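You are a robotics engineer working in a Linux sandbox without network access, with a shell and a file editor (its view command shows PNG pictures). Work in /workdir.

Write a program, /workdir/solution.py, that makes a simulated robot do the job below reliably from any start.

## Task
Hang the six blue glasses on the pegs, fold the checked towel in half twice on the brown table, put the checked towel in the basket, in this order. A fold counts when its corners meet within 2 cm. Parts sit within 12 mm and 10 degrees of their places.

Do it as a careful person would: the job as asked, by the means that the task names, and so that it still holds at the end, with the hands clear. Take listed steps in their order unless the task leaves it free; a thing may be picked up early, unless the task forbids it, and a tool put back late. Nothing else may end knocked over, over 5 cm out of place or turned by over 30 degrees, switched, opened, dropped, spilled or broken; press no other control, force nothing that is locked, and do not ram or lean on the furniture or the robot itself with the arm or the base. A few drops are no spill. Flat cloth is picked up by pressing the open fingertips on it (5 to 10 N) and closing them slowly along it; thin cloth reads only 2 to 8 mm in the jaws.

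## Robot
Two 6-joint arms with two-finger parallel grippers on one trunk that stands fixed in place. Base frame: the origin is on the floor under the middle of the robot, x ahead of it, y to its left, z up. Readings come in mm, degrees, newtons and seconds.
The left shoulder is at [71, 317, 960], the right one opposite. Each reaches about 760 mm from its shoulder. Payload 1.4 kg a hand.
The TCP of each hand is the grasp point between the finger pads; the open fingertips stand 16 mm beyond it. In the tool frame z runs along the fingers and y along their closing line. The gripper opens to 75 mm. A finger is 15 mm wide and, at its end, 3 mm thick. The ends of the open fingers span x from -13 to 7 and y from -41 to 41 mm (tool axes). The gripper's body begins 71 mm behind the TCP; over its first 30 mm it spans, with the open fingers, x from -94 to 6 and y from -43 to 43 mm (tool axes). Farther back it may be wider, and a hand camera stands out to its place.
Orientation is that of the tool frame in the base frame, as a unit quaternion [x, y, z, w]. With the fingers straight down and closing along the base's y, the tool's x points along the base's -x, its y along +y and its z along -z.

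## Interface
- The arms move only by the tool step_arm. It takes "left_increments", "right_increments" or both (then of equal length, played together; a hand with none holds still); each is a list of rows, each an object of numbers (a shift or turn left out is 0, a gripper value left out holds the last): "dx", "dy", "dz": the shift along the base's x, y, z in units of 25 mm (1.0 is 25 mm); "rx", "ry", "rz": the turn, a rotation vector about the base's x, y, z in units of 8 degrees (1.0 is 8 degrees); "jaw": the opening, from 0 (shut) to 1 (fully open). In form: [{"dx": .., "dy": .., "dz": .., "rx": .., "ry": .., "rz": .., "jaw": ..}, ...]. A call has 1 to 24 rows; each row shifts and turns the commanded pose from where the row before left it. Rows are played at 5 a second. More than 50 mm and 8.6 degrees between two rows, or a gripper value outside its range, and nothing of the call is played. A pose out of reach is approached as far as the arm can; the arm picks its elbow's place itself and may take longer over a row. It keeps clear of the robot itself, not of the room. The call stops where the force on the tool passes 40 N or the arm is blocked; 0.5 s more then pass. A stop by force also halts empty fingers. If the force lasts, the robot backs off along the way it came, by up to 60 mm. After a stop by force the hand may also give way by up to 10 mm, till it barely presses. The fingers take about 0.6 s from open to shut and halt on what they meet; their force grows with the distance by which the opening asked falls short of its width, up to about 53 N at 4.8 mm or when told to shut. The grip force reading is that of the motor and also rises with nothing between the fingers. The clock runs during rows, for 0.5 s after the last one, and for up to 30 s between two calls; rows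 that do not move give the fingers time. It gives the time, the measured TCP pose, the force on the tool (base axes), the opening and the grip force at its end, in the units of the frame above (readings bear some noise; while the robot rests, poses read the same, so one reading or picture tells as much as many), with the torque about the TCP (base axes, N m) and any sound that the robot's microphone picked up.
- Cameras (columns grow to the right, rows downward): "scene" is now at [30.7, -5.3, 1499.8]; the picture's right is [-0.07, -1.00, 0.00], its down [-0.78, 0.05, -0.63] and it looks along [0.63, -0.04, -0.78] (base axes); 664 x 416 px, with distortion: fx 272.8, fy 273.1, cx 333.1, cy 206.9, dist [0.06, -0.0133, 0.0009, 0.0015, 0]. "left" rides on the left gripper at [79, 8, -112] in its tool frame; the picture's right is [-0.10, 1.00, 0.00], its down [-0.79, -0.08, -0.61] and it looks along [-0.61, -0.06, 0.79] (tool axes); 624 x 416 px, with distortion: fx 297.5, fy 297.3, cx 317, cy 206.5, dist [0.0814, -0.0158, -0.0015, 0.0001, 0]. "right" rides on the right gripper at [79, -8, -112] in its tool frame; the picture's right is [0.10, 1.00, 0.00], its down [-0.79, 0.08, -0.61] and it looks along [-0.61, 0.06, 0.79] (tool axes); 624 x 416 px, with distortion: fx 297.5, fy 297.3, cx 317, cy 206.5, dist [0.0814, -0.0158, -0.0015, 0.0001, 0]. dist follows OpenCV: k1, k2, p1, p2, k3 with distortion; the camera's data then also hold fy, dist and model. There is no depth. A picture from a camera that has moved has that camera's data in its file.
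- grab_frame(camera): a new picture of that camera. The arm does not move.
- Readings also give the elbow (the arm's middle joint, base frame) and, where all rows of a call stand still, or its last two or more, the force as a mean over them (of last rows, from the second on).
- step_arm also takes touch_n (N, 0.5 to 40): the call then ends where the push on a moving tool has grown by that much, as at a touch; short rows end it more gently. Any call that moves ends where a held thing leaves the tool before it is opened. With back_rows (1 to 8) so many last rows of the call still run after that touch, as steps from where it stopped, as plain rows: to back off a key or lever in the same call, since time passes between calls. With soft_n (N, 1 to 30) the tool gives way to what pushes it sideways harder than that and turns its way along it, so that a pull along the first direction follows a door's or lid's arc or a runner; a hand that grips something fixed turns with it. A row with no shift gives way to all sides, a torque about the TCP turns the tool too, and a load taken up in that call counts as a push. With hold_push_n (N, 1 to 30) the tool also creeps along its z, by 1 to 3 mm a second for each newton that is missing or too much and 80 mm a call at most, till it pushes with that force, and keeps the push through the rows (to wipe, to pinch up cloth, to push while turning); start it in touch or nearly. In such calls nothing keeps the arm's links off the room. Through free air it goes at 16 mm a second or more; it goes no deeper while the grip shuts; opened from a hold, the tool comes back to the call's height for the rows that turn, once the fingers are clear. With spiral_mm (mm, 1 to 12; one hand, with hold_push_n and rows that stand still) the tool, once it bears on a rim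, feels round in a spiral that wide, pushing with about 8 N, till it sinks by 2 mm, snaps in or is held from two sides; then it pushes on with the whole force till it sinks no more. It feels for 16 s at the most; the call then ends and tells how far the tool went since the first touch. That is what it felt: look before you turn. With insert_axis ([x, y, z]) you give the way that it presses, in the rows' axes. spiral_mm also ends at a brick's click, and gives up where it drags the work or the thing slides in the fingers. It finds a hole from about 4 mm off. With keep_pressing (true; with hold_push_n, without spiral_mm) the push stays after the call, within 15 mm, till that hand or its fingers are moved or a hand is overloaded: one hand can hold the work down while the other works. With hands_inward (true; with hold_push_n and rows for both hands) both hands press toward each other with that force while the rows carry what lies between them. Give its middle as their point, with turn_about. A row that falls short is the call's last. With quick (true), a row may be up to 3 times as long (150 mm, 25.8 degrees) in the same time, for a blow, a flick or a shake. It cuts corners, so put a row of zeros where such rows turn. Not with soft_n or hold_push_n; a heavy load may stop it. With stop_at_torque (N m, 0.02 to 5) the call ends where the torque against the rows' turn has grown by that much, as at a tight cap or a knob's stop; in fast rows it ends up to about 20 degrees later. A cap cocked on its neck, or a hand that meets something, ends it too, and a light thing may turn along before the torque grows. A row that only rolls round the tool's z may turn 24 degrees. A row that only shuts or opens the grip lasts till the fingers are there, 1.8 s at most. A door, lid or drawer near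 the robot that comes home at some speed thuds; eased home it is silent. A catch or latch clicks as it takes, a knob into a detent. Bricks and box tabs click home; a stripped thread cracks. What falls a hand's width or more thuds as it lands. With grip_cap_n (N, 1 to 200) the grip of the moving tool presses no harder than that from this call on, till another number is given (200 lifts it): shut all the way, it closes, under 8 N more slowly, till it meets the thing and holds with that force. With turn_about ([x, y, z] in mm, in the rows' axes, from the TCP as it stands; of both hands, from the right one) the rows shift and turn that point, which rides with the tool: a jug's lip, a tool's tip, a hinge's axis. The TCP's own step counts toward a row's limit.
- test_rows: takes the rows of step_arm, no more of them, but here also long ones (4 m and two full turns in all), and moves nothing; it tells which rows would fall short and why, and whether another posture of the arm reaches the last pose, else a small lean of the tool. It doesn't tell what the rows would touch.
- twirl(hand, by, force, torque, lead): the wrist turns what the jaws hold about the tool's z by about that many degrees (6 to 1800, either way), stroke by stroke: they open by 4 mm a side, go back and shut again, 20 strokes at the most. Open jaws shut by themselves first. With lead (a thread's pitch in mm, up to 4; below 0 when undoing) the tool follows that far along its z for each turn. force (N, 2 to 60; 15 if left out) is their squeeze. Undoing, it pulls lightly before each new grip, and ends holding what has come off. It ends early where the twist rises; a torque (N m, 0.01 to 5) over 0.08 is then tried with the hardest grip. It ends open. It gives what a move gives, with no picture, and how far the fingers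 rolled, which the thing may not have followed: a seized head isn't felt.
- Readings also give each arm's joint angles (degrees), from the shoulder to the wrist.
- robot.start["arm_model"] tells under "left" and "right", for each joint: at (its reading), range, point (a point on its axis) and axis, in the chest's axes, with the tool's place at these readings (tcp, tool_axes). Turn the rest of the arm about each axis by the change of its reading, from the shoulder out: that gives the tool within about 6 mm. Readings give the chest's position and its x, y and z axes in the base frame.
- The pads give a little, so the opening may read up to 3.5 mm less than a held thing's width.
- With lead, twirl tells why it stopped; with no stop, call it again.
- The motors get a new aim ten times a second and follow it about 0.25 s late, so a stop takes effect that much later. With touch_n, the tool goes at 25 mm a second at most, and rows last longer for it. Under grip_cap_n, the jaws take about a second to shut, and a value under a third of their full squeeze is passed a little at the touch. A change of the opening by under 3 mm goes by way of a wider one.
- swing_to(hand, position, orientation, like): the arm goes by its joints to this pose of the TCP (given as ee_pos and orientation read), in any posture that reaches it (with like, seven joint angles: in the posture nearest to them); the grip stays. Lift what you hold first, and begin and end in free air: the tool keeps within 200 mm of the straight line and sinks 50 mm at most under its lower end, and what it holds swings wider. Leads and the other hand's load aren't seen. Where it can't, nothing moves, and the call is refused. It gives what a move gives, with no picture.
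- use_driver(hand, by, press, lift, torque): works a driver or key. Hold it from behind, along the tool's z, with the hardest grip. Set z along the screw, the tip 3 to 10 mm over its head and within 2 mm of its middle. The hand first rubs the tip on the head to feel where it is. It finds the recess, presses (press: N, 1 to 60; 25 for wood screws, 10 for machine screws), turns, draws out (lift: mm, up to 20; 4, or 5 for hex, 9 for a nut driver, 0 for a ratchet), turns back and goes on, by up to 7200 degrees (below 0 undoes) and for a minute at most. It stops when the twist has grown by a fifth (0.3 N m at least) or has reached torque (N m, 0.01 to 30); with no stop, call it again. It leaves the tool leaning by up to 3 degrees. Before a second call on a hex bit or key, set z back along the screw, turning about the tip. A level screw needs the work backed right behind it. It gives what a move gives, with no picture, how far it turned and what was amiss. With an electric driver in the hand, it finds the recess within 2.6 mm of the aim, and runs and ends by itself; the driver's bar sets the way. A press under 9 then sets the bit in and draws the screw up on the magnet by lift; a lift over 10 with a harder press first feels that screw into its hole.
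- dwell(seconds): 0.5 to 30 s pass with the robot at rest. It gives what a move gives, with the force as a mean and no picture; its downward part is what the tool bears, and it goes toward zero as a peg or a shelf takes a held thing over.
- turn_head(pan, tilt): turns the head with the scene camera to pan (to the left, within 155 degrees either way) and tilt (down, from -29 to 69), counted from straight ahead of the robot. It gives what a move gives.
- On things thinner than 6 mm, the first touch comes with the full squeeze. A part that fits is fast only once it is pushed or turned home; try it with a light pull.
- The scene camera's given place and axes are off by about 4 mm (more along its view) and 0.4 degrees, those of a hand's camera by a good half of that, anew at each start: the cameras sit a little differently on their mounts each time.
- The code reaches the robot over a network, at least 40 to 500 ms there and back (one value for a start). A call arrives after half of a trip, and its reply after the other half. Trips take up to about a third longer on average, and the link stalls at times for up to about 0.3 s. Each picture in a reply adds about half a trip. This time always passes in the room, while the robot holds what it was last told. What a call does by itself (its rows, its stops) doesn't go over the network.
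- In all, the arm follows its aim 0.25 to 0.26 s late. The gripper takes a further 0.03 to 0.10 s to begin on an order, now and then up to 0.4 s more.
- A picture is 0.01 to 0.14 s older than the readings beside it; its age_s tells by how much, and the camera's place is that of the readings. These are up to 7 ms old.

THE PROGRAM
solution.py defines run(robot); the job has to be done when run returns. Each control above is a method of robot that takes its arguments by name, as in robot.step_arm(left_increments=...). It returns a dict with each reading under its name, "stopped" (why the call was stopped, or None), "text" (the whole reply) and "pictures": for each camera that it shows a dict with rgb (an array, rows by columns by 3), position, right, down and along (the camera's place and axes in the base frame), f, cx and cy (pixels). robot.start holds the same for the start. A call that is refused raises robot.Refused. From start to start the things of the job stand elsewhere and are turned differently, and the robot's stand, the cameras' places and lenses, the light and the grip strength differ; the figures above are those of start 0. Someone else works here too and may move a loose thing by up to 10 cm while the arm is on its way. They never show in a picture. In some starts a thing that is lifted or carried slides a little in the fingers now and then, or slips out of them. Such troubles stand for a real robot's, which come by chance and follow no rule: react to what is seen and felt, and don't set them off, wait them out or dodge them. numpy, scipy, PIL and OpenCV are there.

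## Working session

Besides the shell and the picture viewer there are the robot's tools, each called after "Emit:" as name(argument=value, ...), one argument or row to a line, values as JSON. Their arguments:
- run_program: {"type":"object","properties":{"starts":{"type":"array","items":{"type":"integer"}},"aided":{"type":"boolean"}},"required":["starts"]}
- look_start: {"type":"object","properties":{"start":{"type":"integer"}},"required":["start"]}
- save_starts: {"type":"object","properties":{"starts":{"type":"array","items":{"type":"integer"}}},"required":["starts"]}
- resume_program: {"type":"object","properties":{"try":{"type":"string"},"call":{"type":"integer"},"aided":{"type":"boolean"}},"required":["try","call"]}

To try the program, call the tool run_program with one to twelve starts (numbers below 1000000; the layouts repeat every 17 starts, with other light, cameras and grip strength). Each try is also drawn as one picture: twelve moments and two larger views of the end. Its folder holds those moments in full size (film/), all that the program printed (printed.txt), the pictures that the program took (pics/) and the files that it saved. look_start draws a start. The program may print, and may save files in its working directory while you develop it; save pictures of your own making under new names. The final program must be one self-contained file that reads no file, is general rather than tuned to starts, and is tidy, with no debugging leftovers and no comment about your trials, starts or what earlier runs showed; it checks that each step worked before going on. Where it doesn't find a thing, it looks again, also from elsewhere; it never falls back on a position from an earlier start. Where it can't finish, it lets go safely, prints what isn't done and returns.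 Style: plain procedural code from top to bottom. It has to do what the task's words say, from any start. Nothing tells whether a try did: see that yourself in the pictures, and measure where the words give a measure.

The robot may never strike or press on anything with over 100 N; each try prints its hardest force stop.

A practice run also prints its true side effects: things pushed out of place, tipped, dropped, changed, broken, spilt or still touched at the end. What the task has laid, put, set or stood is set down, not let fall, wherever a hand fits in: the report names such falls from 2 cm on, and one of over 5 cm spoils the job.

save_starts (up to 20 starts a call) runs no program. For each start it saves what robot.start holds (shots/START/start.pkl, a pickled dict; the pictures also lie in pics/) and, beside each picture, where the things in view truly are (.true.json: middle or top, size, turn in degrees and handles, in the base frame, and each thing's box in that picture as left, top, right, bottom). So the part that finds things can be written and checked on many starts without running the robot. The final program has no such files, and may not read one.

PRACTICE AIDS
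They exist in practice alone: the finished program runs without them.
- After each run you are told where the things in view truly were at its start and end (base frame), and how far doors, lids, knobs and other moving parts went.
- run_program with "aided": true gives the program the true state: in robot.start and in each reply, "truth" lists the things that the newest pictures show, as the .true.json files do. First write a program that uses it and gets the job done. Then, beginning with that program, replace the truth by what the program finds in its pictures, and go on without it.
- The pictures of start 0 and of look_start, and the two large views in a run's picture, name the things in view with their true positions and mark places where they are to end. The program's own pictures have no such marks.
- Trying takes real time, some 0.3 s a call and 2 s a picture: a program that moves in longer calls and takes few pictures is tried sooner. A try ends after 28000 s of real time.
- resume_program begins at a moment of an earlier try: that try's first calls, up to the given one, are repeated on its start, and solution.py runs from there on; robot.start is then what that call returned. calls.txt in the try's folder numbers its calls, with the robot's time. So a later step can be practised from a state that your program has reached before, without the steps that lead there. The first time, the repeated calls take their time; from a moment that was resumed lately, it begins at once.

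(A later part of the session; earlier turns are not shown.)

```bash
cd /workdir; cat dev/parts/p2_cam.py dev/parts/p4_towel_see.py
```

```text
# ---------------------------------------------------------------- cameras

TABLE_HUE = np.array([0.41, -0.43])     # log(red / green), log(blue / green) of the lit table


def look(camera):
    """A new picture, with the joint readings it was taken at."""
    view = dict(bot.robot.grab_frame(camera=camera)["pictures"][camera], name=camera)
    view["read"] = (np.array(view["position"], float),
                    Rotation.from_matrix([view["right"], view["down"], view["along"]]).as_matrix())
    view["joints"] = {hand: joints(hand) for hand in HANDS}
    view["sides"] = {hand: bot.arm[hand].side for hand in HANDS}
    view["widths"] = {hand: width(hand) for hand in HANDS}
    add_colours(view)
    return correct(view)


def add_colours(view):
    """Log colour ratios u and v, balanced so that the table has its known hue."""
    rgb = cv2.GaussianBlur(view["rgb"].astype(np.float32), (0, 0), 0.8)
    log = np.log(rgb + 8)
    hue = np.dstack([log[..., 0] - log[..., 1], log[..., 2] - log[..., 1]])
    bright = rgb[::3, ::3, 0] > 60
    samples, mode = hue[::3, ::3][bright], TABLE_HUE
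    for radius in (0.25, 0.15, 0.08, 0.06):
        near = np.linalg.norm(samples - mode, axis=1) < radius
        if near.sum() > 100:
            mode = np.median(samples[near], axis=0)
    hue += (TABLE_HUE - mode).astype(np.float32)
    level = np.median(rgb[::3, ::3, 0][bright][near]) if near.sum() > 100 else 140.0
    view.update(u=hue[..., 0], v=hue[..., 1], light=rgb / level)


def corrected(view, errors):
    """Place and axes of a camera, given the errors of its arm and of its mount."""
    place, axes = view["read"]
    place, axes = place + errors[-6:-3] @ axes, turn(errors[-3:]) @ axes
    if view["name"] in HANDS:
        hand = view["name"]
        q, side = view["joints"][hand], view["sides"][hand]
        (p0, R0, _), (p1, R1, _) = forward(hand, q), forward(hand, true_joints(q, side, errors))
        place, axes = p1 + R1 @ R0.T @ (place - p0), axes @ R0 @ R1.T
    return place, axes


def correct(view):
    arm = bot.arm.get(view["name"])
    view["place"], view["axes"] = corrected(view, arm.errors if arm else bot.head_error)
    return view


def project(view, points):
    """Pixels of points; those far outside the view get a pixel outside the picture."""
    X = (np.asarray(points, float) - view["place"]) @ view["axes"].T
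    depth = np.maximum(X[..., 2], 1e-6)
    x, y = X[..., 0] / depth, X[..., 1] / depth
    outside = np.hypot(x, y) > 1.8
    x, y = np.where(outside, -1.8, x), np.where(outside, -1.8, y)
    k1, k2, p1, p2, k3 = view["dist"]
    r2 = np.minimum(x * x + y * y, 3.3)
    gain = 1 + r2 * (k1 + r2 * (k2 + r2 * k3))
    return np.stack([view["f"] * (x * gain + 2 * p1 * x * y + p2 * (r2 + 2 * x * x)) + view["cx"],
                     view["fy"] * (y * gain + 2 * p2 * x * y + p1 * (r2 + 2 * y * y)) + view["cy"]], -1)


def sight_lines(view, pixels):
    """Directions of pixels in the camera's own axes, scaled to a depth of 1."""
    if not len(pixels):
        return np.zeros((0, 3))
    K = np.array([[view["f"], 0, view["cx"]], [0, view["fy"], view["cy"]], [0, 0, 1.0]])
    flat = cv2.undistortPoints(np.asarray(pixels, float).reshape(-1, 1, 2), K,
                               np.array(view["dist"], float))[:, 0]
    return np.c_[flat, np.ones(len(flat))]


def on_level(place, axes, lines, z):
    rays = lines @ axes
    return place + rays * ((z - place[2]) / np.minimum(rays[:, 2], -1e-3))[:, None]


def robot_mask(view):
    """The pixels that the robot itself may cover."""
    mask = np.zeros(view["u"].shape, np.uint8)
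    for hand in HANDS:
        q = true_joints(view["joints"][hand], view["sides"][hand], bot.arm[hand].errors)
        tip, R, _ = forward(hand, q)
        half = view["widths"][hand] / 2
        parts = [[(x, side * (half + y), z) for xs, ys, z in (((-14, 4), (-2, 5), 2), ((-30, 8), (-2, 36), -78))
                  for x in xs for y in ys] for side in (-1, 1)]
        parts.append(list(itertools.product((-60, 8), (-62, 62), (-95, -72))))
        for part in parts:
            pixels = project(view, tip + np.array(part) @ R.T)
            if pixels.min() > -150:
                cv2.fillConvexPoly(mask, cv2.convexHull(pixels.astype(np.int32)), 1)
        for ball in arm_balls(hand, q) if hand != view["name"] else []:
            reach, pixel = dist(ball[:3], view["place"]), project(view, ball[:3])
            depth = (ball[:3] - view["place"]) @ view["axes"][2]
            if depth > 0.5 * reach:
                cv2.circle(mask, pixel.astype(int).tolist(), int(view["f"] * ball[3] * reach / depth ** 2), 1, -1)
    return mask > 0


def plan_grid(centre, half, cell):
    """Points of a square map seen from above; its rows run along x and its columns along y."""
    steps = np.arange(-half, half + cell / 2, cell)
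    return np.dstack(np.meshgrid(centre[0] + steps, centre[1] + steps, indexing="ij"))


def from_above(view, layer, grid, z=TABLE, outside=0.0):
    """A layer of a picture, resampled on a map at the height z."""
    pixels = project(view, np.dstack([grid, np.full(grid.shape[:2], z)])).astype(np.float32)
    return cv2.remap(layer.astype(np.float32), pixels[..., 0], pixels[..., 1], cv2.INTER_LINEAR,
                     borderValue=outside)


def disc(radius):
    return cv2.getStructuringElement(cv2.MORPH_ELLIPSE, (2 * int(radius) + 1,) * 2)


def grown(mask, cells):
    return cv2.dilate(mask.astype(np.uint8), disc(cells)) > 0


def shrunk(mask, cells):
    return cv2.erode(mask.astype(np.uint8), disc(cells)) > 0


def biggest(mask, weight=None):
    labels, count = ndi.label(mask)
    sizes = ndi.sum(mask if weight is None else weight, labels, np.arange(1, count + 1))
    return labels == 1 + np.argmax(sizes) if count else mask


def map_point(grid, cell_index):
    return grid[0, 0] + np.asarray(cell_index, float) * (grid[1, 1] - grid[0, 0])


# ---------------------------------------------------------------- calibration

def table_spots(view):
    """Sight lines to the light spots of the table cloth."""
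    grid = plan_grid((600, 50), 640, 2.0)
    plain = np.hypot(view["u"] - 0.39, 0.7 * (view["v"] + 0.44)) < 0.11
    plain = ndi.binary_erosion(ndi.binary_closing(plain, iterations=2), iterations=3)
    known = (from_above(view, plain, grid) > 0.99).astype(np.float32)
    shade = from_above(view, np.log(view["light"][..., :2].sum(2) + 0.05), grid) * known
    fine, coarse = (cv2.GaussianBlur(shade, (0, 0), s) / (cv2.GaussianBlur(known, (0, 0), s) + 1e-3)
                    for s in (2.2, 8))
    spots = (fine - coarse) * known
    peaks = (spots == ndi.maximum_filter(spots, 13)) & (spots > 0.035)
    peaks &= ndi.distance_transform_edt(known) > 5
    found = []
    for i, j in np.argwhere(peaks[6:-6, 6:-6]):
        patch = np.maximum(spots[i:i + 13, j:j + 13] - 0.5 * spots[i + 6, j + 6], 0)
        point = at(map_point(grid, np.array(ndi.center_of_mass(patch)) + (i, j)), TABLE)
        if unit(view["place"] - point)[2] > 0.3:
            found.append(point)
    return sight_lines(view, project(view, found) if found else [])


def pair_spots(place, axes, lines, marks, within):
    """Pairs (spot of a hand's picture, spot of the scene picture) that lie in the same direction."""
    rays, wanted = lines @ axes, marks - place
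    cosine = (rays / np.linalg.norm(rays, axis=1)[:, None]) @ (
        wanted / np.linalg.norm(wanted, axis=1)[:, None]).T
    angle = np.degrees(np.arccos(np.minimum(cosine.max(1), 1)))
    return np.flatnonzero(angle < within), cosine.argmax(1)[angle < within], angle


def first_offsets(hand, views, marks):
    """Joint offsets that give the twist of the tool at which most spots agree."""
    frames = [forward(hand, view["joints"][hand]) for view in views]

    def agreement(twist):
        total = 0.0
        for view, (tip, R, _) in zip(views, frames):
            spin = turn(R @ twist)
            angle = pair_spots(tip + spin @ (view["read"][0] - tip), view["read"][1] @ spin.T,
                               view["spots"], marks, 0)[2]
            total += np.exp(-(angle / 1.8) ** 2).sum()
        return total - 0.01 * np.dot(twist, twist)

    twist = max(itertools.product(np.arange(-7.5, 8, 1.5), repeat=3), key=agreement)
    J = np.vstack([J / [[8], [8], [8], [0.02], [0.02], [0.02]] for _, _, J in frames])
    wanted = np.concatenate([np.r_[0, 0, 0, R @ twist / 0.02] for _, R, _ in frames])
    return np.linalg.lstsq(J, wanted, rcond=None)[0]


def slopes(function, x, step=0.02):
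    """Value of a function and its Jacobian."""
    value = function(x)
    return value, np.array([(function(x + dx) - value) / step for dx in step * np.eye(len(x))]).T


def calibrate(scene, views):
    """Find the errors of both arms and of the cameras from spots that two cameras both see."""
    for view in [scene] + views:
        if "spots" not in view:
            view["spots"] = table_spots(view)
    views = [view for view in views if len(view["spots"]) > 1]
    marks = on_level(*scene["read"], scene["spots"], TABLE)
    spread = np.r_[1, 3, 3, 3, 2, 2, [0.8] * 6, 0.15, 0.1, 0.1, 0.3, 0.3, 0.3, [1.5] * 3, [0.2] * 3]
    usual = np.r_[np.zeros(12), 0.1, 0, 0, 0.2, 0.3, 0.1, np.zeros(6)]
    spread, usual = np.r_[spread, spread, 3, 3, 5, [0.35] * 3], np.r_[usual, usual, np.zeros(6)]
    x = usual.copy()
    for k, hand in enumerate(HANDS):
        own = [view for view in views if view["name"] == hand]
        if len(own) < 3 or len(marks) < 6:
            return False
        x[24 * k:24 * k + 6] = first_offsets(hand, own, marks)

    for within in (3.5, 3.0, 2.5, 2.0, 2.0, 1.6, 1.6):
        normal, pull = np.diag(spread ** -2.0), (usual - x) / spread ** 2
        left_over = {hand: [] for hand in HANDS}
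        marks = on_level(*corrected(scene, x[48:]), scene["spots"], TABLE)
        for view in views:
            hand = view["name"]
            used = np.r_[24 * HANDS.index(hand) + np.arange(24), 48:54]
            own, other, _ = pair_spots(*corrected(view, x[used[:24]]), view["spots"], marks, within)

            def misses(errors):
                place, axes = corrected(view, errors[:24])
                X = (on_level(*corrected(scene, errors[24:]), scene["spots"][other], TABLE) - place) @ axes.T
                q = view["joints"][hand]
                tip = forward(hand, true_joints(q, 0, errors))[0] - forward(hand, q)[0]
                return np.r_[(X - view["spots"][own] * X[:, 2:])[:, :2].ravel(), tip / 10]

            miss, J = slopes(misses, x[used])
            slack = J[:, :6] * 0.15
            weight = np.linalg.inv(np.diag(4 + miss ** 2) + slack @ slack.T)
            normal[np.ix_(used, used)] += J.T @ weight @ J
            pull[used] -= J.T @ weight @ miss
            left_over[hand] += list(np.abs(miss[:-3]))
        x += np.linalg.solve(normal, pull)
    dbg("calib", [(len(m) // 2, round(float(np.median(m)), 2)) for m in left_over.values()], sum(len(v["spots"]) for v in views), len(marks), "\n", x[:24], "\n", x[24:48], x[48:])  #DBG
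    for k, hand in enumerate(HANDS):
        bot.arm[hand].errors = x[24 * k:24 * k + 24]
        bot.arm[hand].goal, bot.arm[hand].aim = angles(hand), where(hand)
    bot.head_error = x[48:]
    return all(len(miss) >= 36 and np.median(miss) < 2.0 for miss in left_over.values())


def ready_pose(hand):
    """Where a hand waits, clear of the table and of the scene camera's view."""
    side = 1 if hand == "left" else -1
    return np.array([250.0, 430.0 * side, 1000.0]), tool(30 * side, 25)


def park(hands=HANDS):
    travel({hand: [(at(bot.arm[hand].aim[0], max(bot.arm[hand].aim[0][2], 930)), bot.arm[hand].aim[1]),
                   ready_pose(hand)] for hand in hands}, step=44)


def survey():
    """Look at the table from many postures, and calibrate the arms and the cameras with it."""
    travel({hand: [ready_pose(hand)] for hand in HANDS}, step=44)
    bot.now = bot.robot.turn_head(pan=6, tilt=52)
    bot.first_scene, bot.views = look("scene"), []
    stops = [(400, 430, 950, 12, 0, 0), (450, 330, 910, 22, 12, 15), (390, 200, 950, 14, -12, -18),
             (470, 60, 920, 30, 10, 20), (380, -20, 905, 16, 25, -5), (420, 120, 905, 24, -10, 0),
             (500, 400, 930, 40, 0, -15), (400, 300, 905, 6, 14, 12)]
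    for again in (0, 1):
        for x, y, z, tilt, yaw, roll in stops:
            places = {"left": np.array([x + 30 * again, y, z]),
                      "right": np.array([x + 30 * again, y - 370, z])}
            travel({hand: [(p, tool(bearing(hand, p) + yaw, tilt + 6 * again + 10 * (p[1] > 0 and hand == "right"), roll))]
                    for hand, p in places.items()}, step=44, rest=2)
            bot.views += [look(hand) for hand in HANDS]
        if calibrate(bot.first_scene, bot.views):
            return
    raise Trouble("the cameras do not agree on where the table is")


# ---------------------------------------------------------------- seeing the towel

SIDE = 300.0    # of the open towel


def towel_map(view, centre, half, cell, z=TABLE + 2):
    """The towel seen from above: its grid, its mask and the cells where it cannot be told."""
    grid = plan_grid(centre, half, cell)
    u, v = view["u"], view["v"]
    hidden = from_above(view, robot_mask(view), grid, z, outside=1.0) > 0.01
    other = (v - u > 0.25) & (v > 0.05)
    cloth = np.maximum.reduce([(v + 0.22) * 2, 0.58 - (u - v), u - 0.6])
    cloth = (from_above(view, np.where(other, -0.3, np.clip(cloth, -0.3, 0.3)), grid, z, -1.0) > 0) & ~hidden
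    red = (from_above(view, (u > 0.55) & (u + v > 0.15), grid, z) > 0.5) & ~hidden
    pale = (from_above(view, (u < 0.12) & (u - v < 0.5) & ~other, grid, z) > 0.5) & ~hidden
    red &= ~grown(shrunk(red, 17 / cell), 25 / cell)
    checks = grown(red & grown(pale, 14 / cell), 42 / cell)
    blocked = (grid[..., 0] < bot.edge + 2) | (grid[..., 1] > bot.lane[1]) | (grid[..., 1] < bot.lane[0])
    cloth = shrunk(grown(cloth & checks & ~blocked, 3 / cell), 3 / cell)
    cloth = grown(shrunk(ndi.binary_fill_holes(cloth), 2 / cell), 2 / cell)
    return SimpleNamespace(grid=grid, cell=cell, mask=biggest(cloth, red), unknown=hidden | blocked)


def outline(towel):
    """The towel's outline in steps of 1 mm, and where it is truly seen."""
    contours = cv2.findContours(towel.mask.astype(np.uint8), cv2.RETR_EXTERNAL, cv2.CHAIN_APPROX_NONE)[0]
    if not contours or len(contours[0]) * towel.cell < 80:
        return np.zeros((0, 2)), np.zeros(0, bool)
    cells = contours[0][:, 0, ::-1]
    doubtful = grown(np.pad(towel.unknown[1:-1, 1:-1], 1, constant_values=True), 4 / towel.cell)
    line = ndi.gaussian_filter1d(map_point(towel.grid, cells), 1.5 / towel.cell, axis=0, mode="wrap")
    along = np.r_[0, np.cumsum(np.linalg.norm(np.diff(line, axis=0), axis=1))]
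    steps = np.arange(along[-1])
    return (np.array([np.interp(steps, along, column) for column in line.T]).T,
            np.interp(steps, along, doubtful[tuple(cells.T)]) == 0)


def fit_line(points):
    """A point and the direction of the line through points, and how far they stray from it."""
    middle = points.mean(0)
    _, spread, axes = np.linalg.svd(points - middle, full_matrices=False)
    return middle, axes[0] * np.sign(axes[0] @ (points[-1] - points[0])), spread[1] / len(points) ** 0.5


def tips(towel, span=40):
    """The pointed places of the towel's outline."""
    line, seen = outline(towel)
    if len(line) < 3 * span:
        return []
    before, after = np.roll(line, span // 2, 0) - line, np.roll(line, -span // 2, 0) - line
    turning = np.sign(cv2.contourArea(line.astype(np.float32), True))
    opening = (turning * (np.arctan2(*before.T[::-1]) - np.arctan2(*after.T[::-1]))) % (2 * np.pi)
    found = []
    for i in np.flatnonzero((opening == ndi.minimum_filter1d(opening, span, mode="wrap")) & (opening < 2.6)):
        if not seen.take(range(i - span * 3 // 4, i + span * 3 // 4), mode="wrap").all():
            continue
        (a, da, stray_a), (b, db, stray_b) = (
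            fit_line(line.take(i + way * np.arange(7, span), 0, mode="wrap")) for way in (-1, 1))
        angle = np.degrees(np.arccos(np.clip(da @ db, -1, 1)))
        tip = SimpleNamespace(at=line[i], inward=unit(unit(a - line[i]) + unit(b - line[i])), angle=angle,
                              edges=(da, db), stray=max(stray_a, stray_b), blunt=20.0)
        if 25 < angle < 150:
            meeting = a + da * np.linalg.solve(np.c_[da, -db], b - a)[0]
            tip.blunt = dist(meeting, line[i])
            if tip.blunt < 8:
                tip.at = meeting
        found.append(tip)
    return found


def find_lane(view):
    """The table's near edge, and the free room between the things on either side of the towel."""
    grid = plan_grid((500, 50), 450, 3.0)
    u, v = view["u"], view["v"]
    known = from_above(view, robot_mask(view), grid, outside=1.0) < 0.01
    lit = (np.hypot(u - 0.4, v + 0.44) < 0.12) & (view["light"][..., 0] > 0.72)
    lit = from_above(view, lit, grid) > 0.5
    share = (lit & known)[:, 50:250].sum(1) / np.maximum(known[:, 50:250].sum(1), 40)
    bot.edge = grid[np.argmax(ndi.minimum_filter1d(share, 15, origin=-7) > 0.2), 0, 0]
    bot.near = max(bot.edge + 30, 320.0)
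    bot.lane = (-1000.0, 1000.0)
    towel = towel_map(view, (500, 50), 450, 3.0)
    table = (u > 0.08) & (u < 0.58) & (v < -0.3) & (u - v > 0.66) & ((u > 0.27) | (v < -0.62) | (view["light"][..., 0] < 0.5))
    table &= view["light"][..., 1] < 1.15
    things = shrunk((from_above(view, table, grid) < 0.5) & ~grown(towel.mask, 3), 1)
    band = (grid[:, 0, 0] > bot.near - 10) & (grid[:, 0, 0] < bot.near + SIDE + 10)
    free = biggest(things[band].sum(0) < 3)
    bot.lane = (grid[0, free, 1].min() + 4, grid[0, free, 1].max() - 4)
    dbg("lane", bot.edge, bot.near, bot.lane)  #DBG
```

```bash
cd /workdir; cat dev/parts/z_dbg.py dev/build.py dev/cl.py dev/e4_.py dev/off.py dev/t_tw.py dev/show.py dev/show2.py dev/show3.py
```

```text
# ---- development only
import time, pickle
np.set_printoptions(precision=1, suppress=True, linewidth=200)
DBG=SimpleNamespace(log=[],t0=time.time(),calls=0,file=None,truth={},echo=False,pics=0)
def dbg(*a):
    s=' '.join(str(np.round(x,2) if isinstance(x,float) else x) for x in a)
    if DBG.echo: print(s)
    if DBG.file: DBG.file.write(s+'\n'); DBG.file.flush()
def dbg_call(targets):
    r=bot.now
    extra=[l[:110] for l in r['text'].split('\n') if 'reach' in l or 'sound' in l or 'heard' in l or 'thud' in l or 'clear' in l]
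    s=f"   [{DBG.calls}] t={r['clock']} real={time.time()-DBG.t0:.0f} {r['stopped'] or ''} {' '.join(extra)}"
    for h in targets:
        p,R=where(h); a=bot.arm[h]
        s+=f" {h[0]}:{p} off{p-a.aim[0]} rot{turn_between(a.aim[1],R)} held{a.sent+DROOP-joints(h)} F{r[h+'_contact_force']} w{r[h+'_width']}/{r[h+'_finger_force']}"
    dbg(s)
def truth(name): return DBG.truth.get(name)
def dbg_save(name,img): cv2.imwrite(f'dbg_{DBG.calls:03d}_{name}.png',img)
class Proxy:
    def __init__(s,r):
        s.r=r; s.start=r.start; s.Refused=r.Refused; s.keep('start',{},r.start)
    def keep(s,name,kw,r):
        gl=[t for t in r.get('truth') or [] if t['name']=='blue glass']
        for t in r.get('truth') or []: DBG.truth[t['name']]=t
        if gl: DBG.truth['glasses']=gl
        rec={k:v for k,v in r.items() if k not in('pictures','text')}
        rec['pictures']={c:dict(p,rgb=cv2.imencode('.png',p['rgb'])[1]) for c,p in (r.get('pictures') or {}).items()}
        cal={h:(a.errors.copy(),a.side.copy(),a.sent.copy(),a.goal.copy()) for h,a in bot.arm.items()} if hasattr(bot,'arm') else None
        DBG.log.append(dict(call=DBG.calls,name=name,kw=kw,r=rec,cal=cal,head=getattr(bot,'head_error',None)))
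    def __getattr__(s,name):
        def f(**kw):
            r=getattr(s.r,name)(**kw); DBG.calls+=1; s.keep(name,kw,r)
            if name=='grab_frame':
                t=[t for t in r.get('truth') or [] if t['name']=='checked towel']
                dbg(f"   [{DBG.calls}] look {kw['camera']}",*([np.array(t[0]['own_corners']).astype(int).tolist(),t[0]['lies_open'],t[0]['top_z']] if t else []))
            return r
        return f
def dbg_mark(name,**extra):
    keep={k:v for k,v in vars(bot).items() if k not in('robot','views','first_scene')}
    pickle.dump((DBG.calls,keep,DBG.truth,extra),open(f'mark_{name}.pkl','wb')); dbg('MARK',name,'call',DBG.calls)
def dbg_resume(robot,run,name):
    DBG.calls,keep,DBG.truth,extra=pickle.load(open(f'/workdir/runs/{run}/mark_{name}.pkl','rb'))
    vars(bot).update(keep); bot.robot=robot; return extra
_run=run
def run(robot):
    DBG.file=open('log.txt','w'); DBG.t0=time.time()
    try: _run(Proxy(robot))
    finally:
        dbg('END real',time.time()-DBG.t0); pickle.dump(DBG.log,open('log.pkl','wb'))
import sys,glob,re
def source(extra=None,final=False):
    files=sorted(glob.glob('/workdir/dev/parts/p*.py'))
    if extra: files=[f for f in files if 'p9' not in f]+[extra]
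    s=''.join(open(f).read() for f in files)
    if final: return ''.join(l for l in s.splitlines(True) if '#DBG' not in l)
    if not re.search(r'^def run\(',s,re.M): s+='\ndef run(robot): pass\n'
    return s+open('/workdir/dev/parts/z_dbg.py').read()
if __name__=='__main__':
    a=sys.argv[1:] 
    s=source(final=True) if a==['final'] else source(a[0] if a else None)
    compile(s,'solution.py','exec'); open('/workdir/solution.py','w').write(s)

def corners():
    return np.array(truth('checked towel')['own_corners'], float)

def pinch_axes(hand, p, ridge):
    """level closing line across the heading ridge; least tilt that reaches"""
    az = bearing(hand, p) + wrap(ridge - bearing(hand, p), 180)
    for tilt in range(0, 50, 5):
        for twist in (0, 0.25, 0.5, 1):
            if twist and tilt < 25: continue
            R = tool(az + (bearing(hand, p) - az) * twist, tilt)
            if reaches(hand, (p, R)) and reaches(hand, (p + UP * 50, R)):
                return R
    raise Trouble('no reach')

def pinch(hand, xy, ridge, opening=30, push=8, pics=True, roll=0):
    p = at(xy, TABLE); R = pinch_axes(hand, p, ridge)
    R = R @ turn([roll, 0, 0])
    cur = bot.arm[hand].aim
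    go(hand, leaned(hand, at(cur[0], max(cur[0][2], 880)), cur[1]), leaned(hand, p + UP * 110, R), jaw=opening, rest=2)
    if pics: look(hand)
    go(hand, (p + UP * 50, R), (p + UP * 16, R), step=20, rest=2); settle([hand])
    if pics: look(hand)
    follow({hand: [(p + UP * z, R) for z in (10, 5, 0)]})
    follow({hand: [(p, R)] * 4}, push={hand: -UP * push})
    set_jaws({hand: 0}, rows=8)
    if pics: look(hand)
    go(hand, (p + UP * 35, R), step=12, rest=1)
    if pics: look(hand)
    return p, R

def flat_axes(hand):
    """the held axes, stood upright"""
    R = bot.arm[hand].aim[1]
    return tool(heading(R[:, 1]) - 90, 0)

def both(a, b, Ra, Rb):
    return {'left': leaned('left', a, Ra), 'right': leaned('right', b, Rb)}

def move2(*stages, **kw):
    return travel({h: [s[h] for s in stages] for h in HANDS}, **kw)

def release(hands, opening=30):
    set_jaws({h: opening for h in hands}, rows=5)
    travel({h: [raised(bot.arm[h].aim, 40), leaned(h, bot.arm[h].aim[0] + UP * 120, bot.arm[h].aim[1])] for h in hands}, step=20)

def run(robot):
    connect(robot)
    f = robot.start['pictures']['scene']['f']
    survey(); park(); look('scene')
    C = corners(); cen = np.array(truth('checked towel')['centre'])
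    x0, yc = cen[0] - 196, cen[1] - 5          # table edge, middle of the free room
    across = int(f * 10) % 2
    dbg('variant across', across)
    inward = unit((cen - C[3])[:2])
    pinch('left', C[3][:2] + inward * 22, heading(inward) + (0 if across else 90), 26)
    Ra = flat_axes('left')
    go('left', leaned('left', np.array([x0 + 130, yc + 60, 960]), Ra), leaned('left', np.array([x0 + 90, yc - 50, 1180]), Ra), step=30, rest=4)
    look('scene')
    go('left', leaned('left', np.array([x0 + 100, yc + 20, 1090]), Ra), leaned('left', np.array([x0 + 110, yc + 190, 960]), Ra), step=22, rest=2)
    look('scene'); dbg_mark('kite')
    C = corners(); inward = unit((bot.arm['left'].aim[0] - C[1])[:2])
    pinch('right', C[1][:2] + inward * 22, heading(inward) + (0 if across else 90), 26)
    Rb = flat_axes('right')
    P = lambda x, y, z: np.array([x0 + x, yc + 15 + y, z], float)
    move2(both(P(70, 170, 1010), P(70, -170, 1010), Ra, Rb), both(P(50, 190, 1010), P(50, -190, 1010), Ra, Rb), step=22, rest=4)
    look('scene'); dbg_mark('tri_hang')
    move2(both(P(60, 190, 950), P(60, -190, 950), Ra, Rb), both(P(230, 188, 810), P(230, -188, 810), Ra, Rb), both(P(260, 185, 765), P(260, -185, 765), Ra, Rb), step=20, rest=2)
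    release(['right']); park(['right'])
    look('scene'); dbg_mark('tri')
    C = corners(); dbg('sides', [dist(C[i], C[(i + 1) % 4]) for i in range(4)], dist(C[1], C[3]))
    k = 0 if C[0][1] < C[2][1] else 2
    inward = unit(unit((C[1] - C[k])[:2]) + unit((C[3] - C[k])[:2]))
    side = dist(C[k], C[3])
    pinch('right', C[k][:2] + inward * 22, heading(inward) + (0 if across else 90), 26)
    Rb = turn([0, 0, 45]) @ flat_axes('right'); Ra = turn([0, 0, 45]) @ Ra
    if not reaches('left', leaned('left', P(100, 100, 900), Ra)): Ra = turn([0, 0, -45]) @ Ra
    if not reaches('right', leaned('right', P(100, -100, 900), Rb)): Rb = turn([0, 0, -45]) @ Rb
    w = (side - 30) / 2
    move2(both(P(140, w - 20, 900), P(60, -w + 20, 900), Ra, Rb), both(P(50, w - 10, 1080), P(50, -w + 10, 1080), Ra, Rb), both(P(30, w, 1090), P(30, -w, 1090), Ra, Rb), step=25, rest=4)
    look('scene'); dbg_mark('open_hang')
    move2(both(P(20, w, 1030), P(20, -w, 1030), Ra, Rb), both(P(260, w, 810), P(260, -w, 810), Ra, Rb), both(P(300, w, 760), P(300, -w, 760), Ra, Rb), step=20, rest=2)
    look('scene')
    release(HANDS); park()
    look('scene'); dbg_mark('flat')
    C = corners(); dbg('sides', [dist(C[i], C[(i + 1) % 4]) for i in range(4)], dist(C[1], C[3]))
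"""offline: load the current code and the logs"""
import build,sys,pickle,glob,os
from mont import mont
exec(compile(build.source(),'sol','exec'))
DBG.echo=True
class Fake:
    def __init__(s,start): s.start=start
    def grab_frame(s,camera): return dict(pictures={camera:s.pic})
def fake_look(now,cam,pic):
    bot.now=now; bot.robot.pic=pic; return look(cam)
def load(run,cal=True):
    """list of (call, view, truth)"""
    L=pickle.load(open(f'/workdir/runs/{run}/log.pkl','rb'))
    st=L[0]['r']
    if 'arm_model' not in st: st=pickle.load(open('/workdir/shots/3/start.pkl','rb'))
    connect(Fake(st)); now=st; out=[]
    for e in L:
        if 'clock' in e['r']: now=e['r']
        if e['name']=='grab_frame':
            if e['cal']:
                for h in HANDS: bot.arm[h].errors,bot.arm[h].side=e['cal'][h][:2]
                bot.head_error=e['head']
            for cam,p in e['r']['pictures'].items():
                v=fake_look(now,cam,dict(p,rgb=cv2.imdecode(p['rgb'],1))); v['call']=e['call']; v['truth']={t['name']:t for t in e['r'].get('truth') or []}; v['all']=e['r'].get('truth') or []; v['now']=now
                out.append(v)
    return out
def bgr(v): return cv2.cvtColor(v['rgb'],cv2.COLOR_RGB2BGR).copy()
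from off import *
def draw(v,t,T=None,size=420):
    im=from_above(v,bgr(v),t.grid,752).astype(np.uint8); im[t.unknown]//=2
    k=size/len(im); im=cv2.resize(im,(size,size),interpolation=cv2.INTER_CUBIC)
    px=lambda p:tuple((((np.asarray(p)-t.grid[0,0])/t.cell+.5)[::-1]*k).astype(int).tolist())
    for p,s in zip(*outline(t)): cv2.circle(im,px(p),0,(0,255,0) if s else (255,0,255))
    im2=[]
    for tp in (tips(t) if T is None else T):
        cv2.line(im,px(tp.at),px(tp.at+tp.inward*15),(255,255,0)); cv2.circle(im,px(tp.at),3,(255,255,0)); im2.append((px(tp.at),f"{tp.angle:.0f}/{tp.stray:.1f}/{tp.blunt:.0f}"))
    tr=v.get('truth',{}).get('checked towel')
    if tr:
        for c in tr['own_corners']: cv2.circle(im,px(c[:2]),2,(255,0,0),-1)
    im=im[::-1,::-1].copy()
    for (x,y),s in im2: cv2.putText(im,s,(size-x-25,size-y-6),0,.36,(0,255,255))
    return im
if __name__=='__main__':
  ims=[]
  for s in (0,7,9,12,3,4,5,10):
    V=load(f'007_start{s}'); sc=[v for v in V if v['name']=='scene']; find_lane(sc[1])
    for v in ([sc[1]] if s in (0,7,9,12) else [])+[v for v in sc if v['call'] in (62,64,84,85) and s!=3 or v['call']==62]:
        ims.append(draw(v,towel_map(v,(480,np.mean(bot.lane)),280,1.5)))
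    for v in V:
        if v['name']!='scene' and (s,v['call']) in ((3,31),(4,46),(4,64),(5,47),(5,31),(10,47),(10,66),(3,64),(4,68)):
            p=forward(v['name'],true_joints(v['joints'][v['name']],0,bot.arm[v['name']].errors))[0]
            ims.append(draw(v,towel_map(v,p[:2],130,1.0)))
  mont(ims,'m1.png',5,0.95)
import sys
from off import *
run,first=sys.argv[1],int(sys.argv[2]); last=int(sys.argv[3]) if len(sys.argv)>3 else 10**6
cols=int(sys.argv[4]) if len(sys.argv)>4 else 3; sc=float(sys.argv[5]) if len(sys.argv)>5 else 1
V=[v for v in load(run) if first<=v['call']<=last]
ims=[]
for v in V:
    im=bgr(v); t=v['truth'].get('checked towel')
    if t:
        for i,p in enumerate(project(v,np.array(t['own_corners']))):
            cv2.circle(im,tuple(p.astype(int).tolist()),5,(255,255,0)); cv2.putText(im,str(i),tuple((p+6).astype(int).tolist()),0,.45,(255,255,0))
    ims.append(im)
mont(ims,'m1.png',cols,sc,[f"{v['call']} {v['name']}" for v in V])
import sys
from off import *
# show2.py runprefix starts first [cam] : cropped scene pictures, one row per start
pre,starts,first=sys.argv[1],sys.argv[2].split(','),int(sys.argv[3]); last=int(sys.argv[4]) if len(sys.argv)>4 else 10**6
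rows=[]
for s in starts:
    V=[v for v in load(f'{pre}_start{s}') if first<=v['call']<=last and v['name']=='scene']; ims=[]
    for v in V:
        im=bgr(v); c=project(v,[[450,np.array(v['truth']['checked towel']['centre'])[1]*0+ {'3':110,'5':110,'4':-40,'10':10}.get(s,30),850]])[0].astype(int)
        x0,y0=int(np.clip(c[0]-120,0,664-240)),int(np.clip(c[1]-110,0,416-220))
        im=cv2.resize(im[y0:y0+220,x0:x0+240],None,fx=1.35,fy=1.35,interpolation=cv2.INTER_CUBIC); t=v['truth'].get('checked towel')
        if t:
            for i,p in enumerate((project(v,np.array(t['own_corners']))-[x0,y0])*1.35):
                cv2.circle(im,tuple(p.astype(int).tolist()),4,(255,255,0)); cv2.putText(im,str(i),tuple((p+6).astype(int).tolist()),0,.4,(255,255,0))
        cv2.putText(im,f"{s}:{v['call']}",(2,12),0,.45,(255,255,255)); ims.append(im)
    rows.append(ims)
n=max(map(len,rows)); 
cv2.imwrite('m1.png',np.vstack([np.hstack(r+[r[0]*0]*(n-len(r))) for r in rows]))
import sys
from off import *
# show3.py cols run:call,call ... : crops round the fingertips of hand pictures
ims=[];labs=[]
for a in sys.argv[2:]:
    run,calls=a.split(':'); calls=[int(c) for c in calls.split(',')]
    for v in load(run):
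        if v['call'] in calls:
            im=bgr(v); t=v['truth'].get('checked towel')
            if t:
                for i,p in enumerate(project(v,np.array(t['own_corners']))):
                    cv2.circle(im,tuple(p.astype(int).tolist()),3,(255,255,0)); cv2.putText(im,str(i),tuple((p+6).astype(int).tolist()),0,.4,(255,255,0))
            ims.append(im[60:270,170:470]); labs.append(f"{run[4:]} {v['call']} {v['name'][0]} w{v['widths'].get(v['name'])}")
mont(ims,'m1.png',int(sys.argv[1]),1.1,labs)
```

View /workdir/start0/pics/000_scene.png

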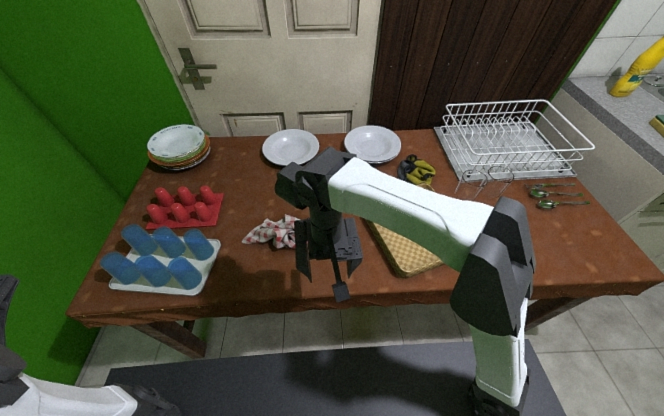

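```bash
cd /workdir; ls shots shots/3 | head -60; cat dev/sil.py dev/fit1.py dev/mont.py; cat shots/3/pics/*scene*.true.json | head -c 5000
```

```text
shots:
0
1
10
11
12
13
14
15
16
2
3
4
5
6
7
8
9

shots/3:
pics
start.pkl
from base import *
from scipy.optimize import least_squares
from scipy import ndimage as ndi
ANG=np.linspace(0,2*np.pi,20,endpoint=False); RING=np.c_[np.cos(ANG),np.sin(ANG),0*ANG]
def solid(xy,prof): return np.concatenate([RING*r+[xy[0],xy[1],z] for r,z in prof])
def flat_uv(c,uv): 
    return cv2.undistortPoints(np.asarray(uv,float).reshape(-1,1,2),K_of(c),np.array(c['dist'],float))[:,0]*c['f']
def sdf(pos,ax,f,bodies,pts):
    best=np.full(len(pts),60.)
    for B in bodies:
        X=(B-pos)@ax.T
        X=X[X[:,2]>15]
        if len(X)<6: continue
        p=X[:,:2]/X[:,2:]*f
        hull=p[cv2.convexHull(p.astype(np.float32),returnPoints=False)[:,0]]
        e=np.roll(hull,-1,0)-hull; n=np.c_[e[:,1],-e[:,0]]/(np.linalg.norm(e,axis=1)[:,None]+1e-9)
        best=np.minimum(best,(pts@n.T-(n*hull).sum(1)).max(1))
    return best
def chans(c):
    rgb=cv2.GaussianBlur(c['rgb'].astype(np.float32),(0,0),0.8)
    r,g,b=rgb[...,0],rgb[...,1],rgb[...,2]
    return rgb,(b-r)/(b+r+20),(r-g)/(r+g+20)+np.minimum(0,(b-g)/(b+g+20))
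def edge(mask,bad,step=3):
    m=mask.astype(np.uint8)
    cs,_=cv2.findContours(cv2.resize(m,None,fx=2,fy=2,interpolation=cv2.INTER_NEAREST),cv2.RETR_LIST,cv2.CHAIN_APPROX_NONE)
    P=[c[::step*2,0] for c in cs if len(c)>60]
    if not P: return np.zeros((0,2))
    P=np.concatenate(P); i=P//2
    H,W=m.shape
    ok=(i[:,0]>2)&(i[:,1]>2)&(i[:,0]<W-3)&(i[:,1]<H-3)&~bad[i[:,1],i[:,0]]
    return (P[ok]-0.5)/2
def edges(c):
    rgb,bl,rd=chans(c)
    blue=ndi.binary_opening(bl>0.16,iterations=2); red=ndi.binary_opening(rd>0.3,iterations=2)
    lab,n=ndi.label(red); 
    if n: red=lab==1+np.argmax(ndi.sum(red,lab,range(1,n+1)))
    red=ndi.binary_fill_holes(red); 
    grey=ndi.binary_opening((rgb.max(2)<90)&(np.abs(bl)<0.1),iterations=2)
    bad=ndi.binary_dilation(grey,iterations=4)
    return edge(blue,bad),edge(red,bad|ndi.binary_dilation(blue,iterations=5))

TABLE_UV=np.array([0.41,-0.43])
def chroma(c,sigma=0.8):
    rgb=cv2.GaussianBlur(c['rgb'].astype(np.float32),(0,0),sigma)
    l=np.log(rgb+8); uv=np.dstack([l[...,0]-l[...,1],l[...,2]-l[...,1]])
    s=uv[::3,::3][(rgb[::3,::3,0]>60)]; m=TABLE_UV
    for r in (0.25,0.15,0.08,0.06):
        near=np.linalg.norm(s-m,axis=1)<r
        if near.sum()>100: m=np.median(s[near],0)
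    uv=uv-m+TABLE_UV
    return rgb,uv[...,0],uv[...,1]
def edges(c):
    rgb,u,v=chroma(c)
    blue=ndi.binary_opening((v-u>0.1)&(rgb[...,2]>45),iterations=2)
    red=ndi.binary_opening((u>0.55)&(u+v>0.28),iterations=1)
    lab,n=ndi.label(red)
    big=np.flatnonzero(np.bincount(lab.ravel())[1:]>(300 if c['f']!=297.5 else 500))+1
    red=ndi.binary_fill_holes(np.isin(lab,big))
    grey=ndi.binary_opening((rgb.max(2)<100)&(u<0.3)&(v>-0.55)&~blue,iterations=3)
    bad=ndi.binary_dilation(grey,iterations=4)
    return edge(blue,bad),edge(red,bad|ndi.binary_dilation(blue,iterations=5))
from sil import *
from mont import mont
from scipy.sparse import lil_matrix
import sys
out={}
for st in (3,4,5,10):
    L=pickle.load(open(f'../runs/005_start{st}/log.pkl','rb'))
    G=np.array([t['centre'] for t in json.load(open(f'../shots/{st}/pics/000_scene.true.json'))['things'] if t['name']=='blue glass'])
    stand={3:(650,460),4:(600,310),5:(650,460),10:(650,360)}[st]
    V=[]
    for e in L:
        for cam,c in (e['pics'] or {}).items():
            if e["tag"] not in("L","survey") or (cam=="left" and e["now"]["left_ee_pos"][0]>G[:,0].mean()+100): continue
            b,r=edges(c)
            if cam=='scene': 
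                u=project(c,G.mean(0)); b=b[np.linalg.norm(b-u,axis=1)<80]
            V.append(dict(c=c,cam=cam,b=flat_uv(c,b) if len(b) else b,r=flat_uv(c,r) if len(r) else r,bp=b,rp=r,e=e))
    def bodies(s):
        gl=[solid(g,[(s[0],754),(s[1],849)]) for g in G]
        pg=[solid((stand[0]+i*s[2]/2,stand[1]+j*s[3]),[(s[4],756),(s[5],s[8]-5),(s[5]-4,s[8])]) for i in(-1,1) for j in (-1,0,1)]
        pl=np.array([[stand[0]+i*s[6],stand[1]+j*s[7],z] for i in(-1,1) for j in(-1,1) for z in(750,756)])
        return gl,pg+[pl]
    def cam(v,x): return v['c']['position']+x[:3],axes_of(v['c'])@rot(np.radians(x[3:])).T
    def res1(v,x,B):
        p,a=cam(v,x)
        return np.r_[sdf(p,a,v['c']['f'],B[0],v['b']),sdf(p,a,v['c']['f'],B[1],v['r']),x[:3]/8,x[3:]/4]
    s=np.array([29,25,72,73,17,14,72.5,110,824.]); X=np.zeros((len(V),6))
    for it,sc in enumerate((8,3,1.5,1,1,0.7,0.7)):
        B=bodies(s)
        for i,v in enumerate(V): X[i]=least_squares(lambda x:res1(v,x,B),X[i],loss='cauchy',f_scale=sc,diff_step=None,max_nfev=15).x
        if it: s=least_squares(lambda s:np.concatenate([res1(v,x,B_) for B_ in [bodies(s)] for v,x in zip(V,X)]),s,loss='cauchy',f_scale=sc,max_nfev=6).x
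    print(st,s); B=bodies(s); ims=[]
    for v,x in zip(V,X):
        r=res1(v,x,B); 
        txt=''
        if v['cam']=='left':
            tcp=np.array(v['e']['now']['left_ee_pos']); dt=x[:3]+(rot(np.radians(x[3:]))-np.eye(3))@(tcp-v['c']['position'])
            R=Rot.from_quat(v['e']['now']['left_orientation']).as_matrix()
            txt=f"tcp {tcp} err {dt} rot(tool) {R.T@x[3:]} q {np.delete(v['e']['now']['left_joint angles'],2)}"
        print(v['cam'],x,len(v['b']),len(v['r']),round(np.median(np.abs(r)),2),txt)
        im=cv2.cvtColor(v['c']['rgb'],cv2.COLOR_RGB2BGR).copy()
        for p,rr in zip(np.r_[v['bp'],v['rp']],r): cv2.circle(im,tuple(np.round(p).astype(int)),1,(0,255,0) if abs(rr)<1.5 else (0,255,255),-1)
        ims.append(im)
    mont(ims[3:12],f'f{st}.png',3,1)
    out[st]=[(v['cam'],x,v['e']['now'],len(v['b']),len(v['r'])) for v,x in zip(V,X)]
pickle.dump(out,open('fit1.pkl','wb'))
import sys, cv2, numpy as np
def mont(files, out, cols=3, scale=1.0, labels=None):
    ims=[]
    for i,f in enumerate(files):
        im = cv2.imread(f) if isinstance(f,str) else f.copy()
        if scale!=1: im=cv2.resize(im,None,fx=scale,fy=scale,interpolation=cv2.INTER_AREA if scale<1 else cv2.INTER_CUBIC)
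        t = labels[i] if labels else (f[-34:] if isinstance(f,str) else str(i))
        cv2.putText(im,t,(4,14),0,0.45,(0,0,0),3); cv2.putText(im,t,(4,14),0,0.45,(255,255,255),1)
        ims.append(im)
    h=max(i.shape[0] for i in ims); w=max(i.shape[1] for i in ims)
    rows=(len(ims)+cols-1)//cols
    M=np.zeros((rows*h,cols*w,3),np.uint8)
    for k,im in enumerate(ims):
        M[(k//cols)*h:(k//cols)*h+im.shape[0],(k%cols)*w:(k%cols)*w+im.shape[1]]=im
    cv2.imwrite(out,M)
if __name__=='__main__':
    mont(sys.argv[4:],sys.argv[1],int(sys.argv[2]),float(sys.argv[3]))
{"time_s": 0.0, "things": [{"name": "blue glass", "centre": [490.0, 521.0, 801.0], "size": [60.0, 58.0, 95.0], "yaw": -86.0, "tilt": 180, "foot_top_z": [754.0, 849.0], "box": [174, 197, 205, 233]}, {"name": "blue glass", "centre": [496.0, 434.0, 801.0], "size": [60.0, 58.0, 95.0], "yaw": -86.0, "tilt": 180, "foot_top_z": [754.0, 849.0], "box": [205, 201, 234, 236]}, {"name": "blue glass", "centre": [502.0, 346.0, 801.0], "size": [60.0, 58.0, 95.0], "yaw": -86.0, "tilt": 180, "foot_top_z": [754.0, 849.0], "box": [237, 204, 263, 239]}, {"name": "blue glass", "centre": [400.0, 515.0, 801.0], "size": [60.0, 58.0, 95.0], "yaw": -86.0, "tilt": 180, "foot_top_z": [754.0, 849.0], "box": [157, 224, 192, 260]}, {"name": "blue glass", "centre": [406.0, 427.0, 801.0], "size": [60.0, 58.0, 95.0], "yaw": -86.0, "tilt": 180, "foot_top_z": [754.0, 849.0], "box": [191, 227, 223, 263]}, {"name": "blue glass", "centre": [412.0, 340.0, 801.0], "size": [60.0, 58.0, 95.0], "yaw": -86.0, "tilt": 180, "foot_top_z": [754.0, 849.0], "box": [225, 231, 254, 267]}, {"name": "checked towel", "centre": [521.0, 118.0, 774.0], "corners": [[592.0, 180.0, 760.0], [509.0, 256.0, 751.0], [468.0, 64.0, 783.0], [525.0, 23.0, 763.0]], "top_z":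 824.0, "own_corners": [[510.0, 139.0, 751.0], [525.0, 23.0, 763.0], [530.0, 114.0, 813.0], [509.0, 256.0, 751.0]], "lies_open": 0.21, "box": [283, 213, 351, 255]}, {"name": "brown table", "top": [695.0, -144.0, 750.0], "size": [1643.0, 741.0], "yaw": -90.0}, {"name": "towel basket", "top": [538.0, -289.0, 754.0], "size": [252.0, 272.0], "yaw": -66.0}, {"name": "draining tray", "centre": [451.0, 430.0, 755.0], "size": [260.0, 180.0, 10.0], "yaw": -86.0, "tilt": 0, "foot_top_z": [750.0, 760.0], "box": [160, 212, 269, 274]}, {"name": "basket", "centre": [538.0, -289.0, 775.0], "size": [260.0, 280.0, 50.0], "yaw": -66.0, "tilt": 0, "foot_top_z": [750.0, 800.0], "box": [415, 202, 520, 317]}]}
```

```bash
cd /workdir/dev; python3 show2.py 007 3,4,5,10 26; echo ok
```

```text
ok
```

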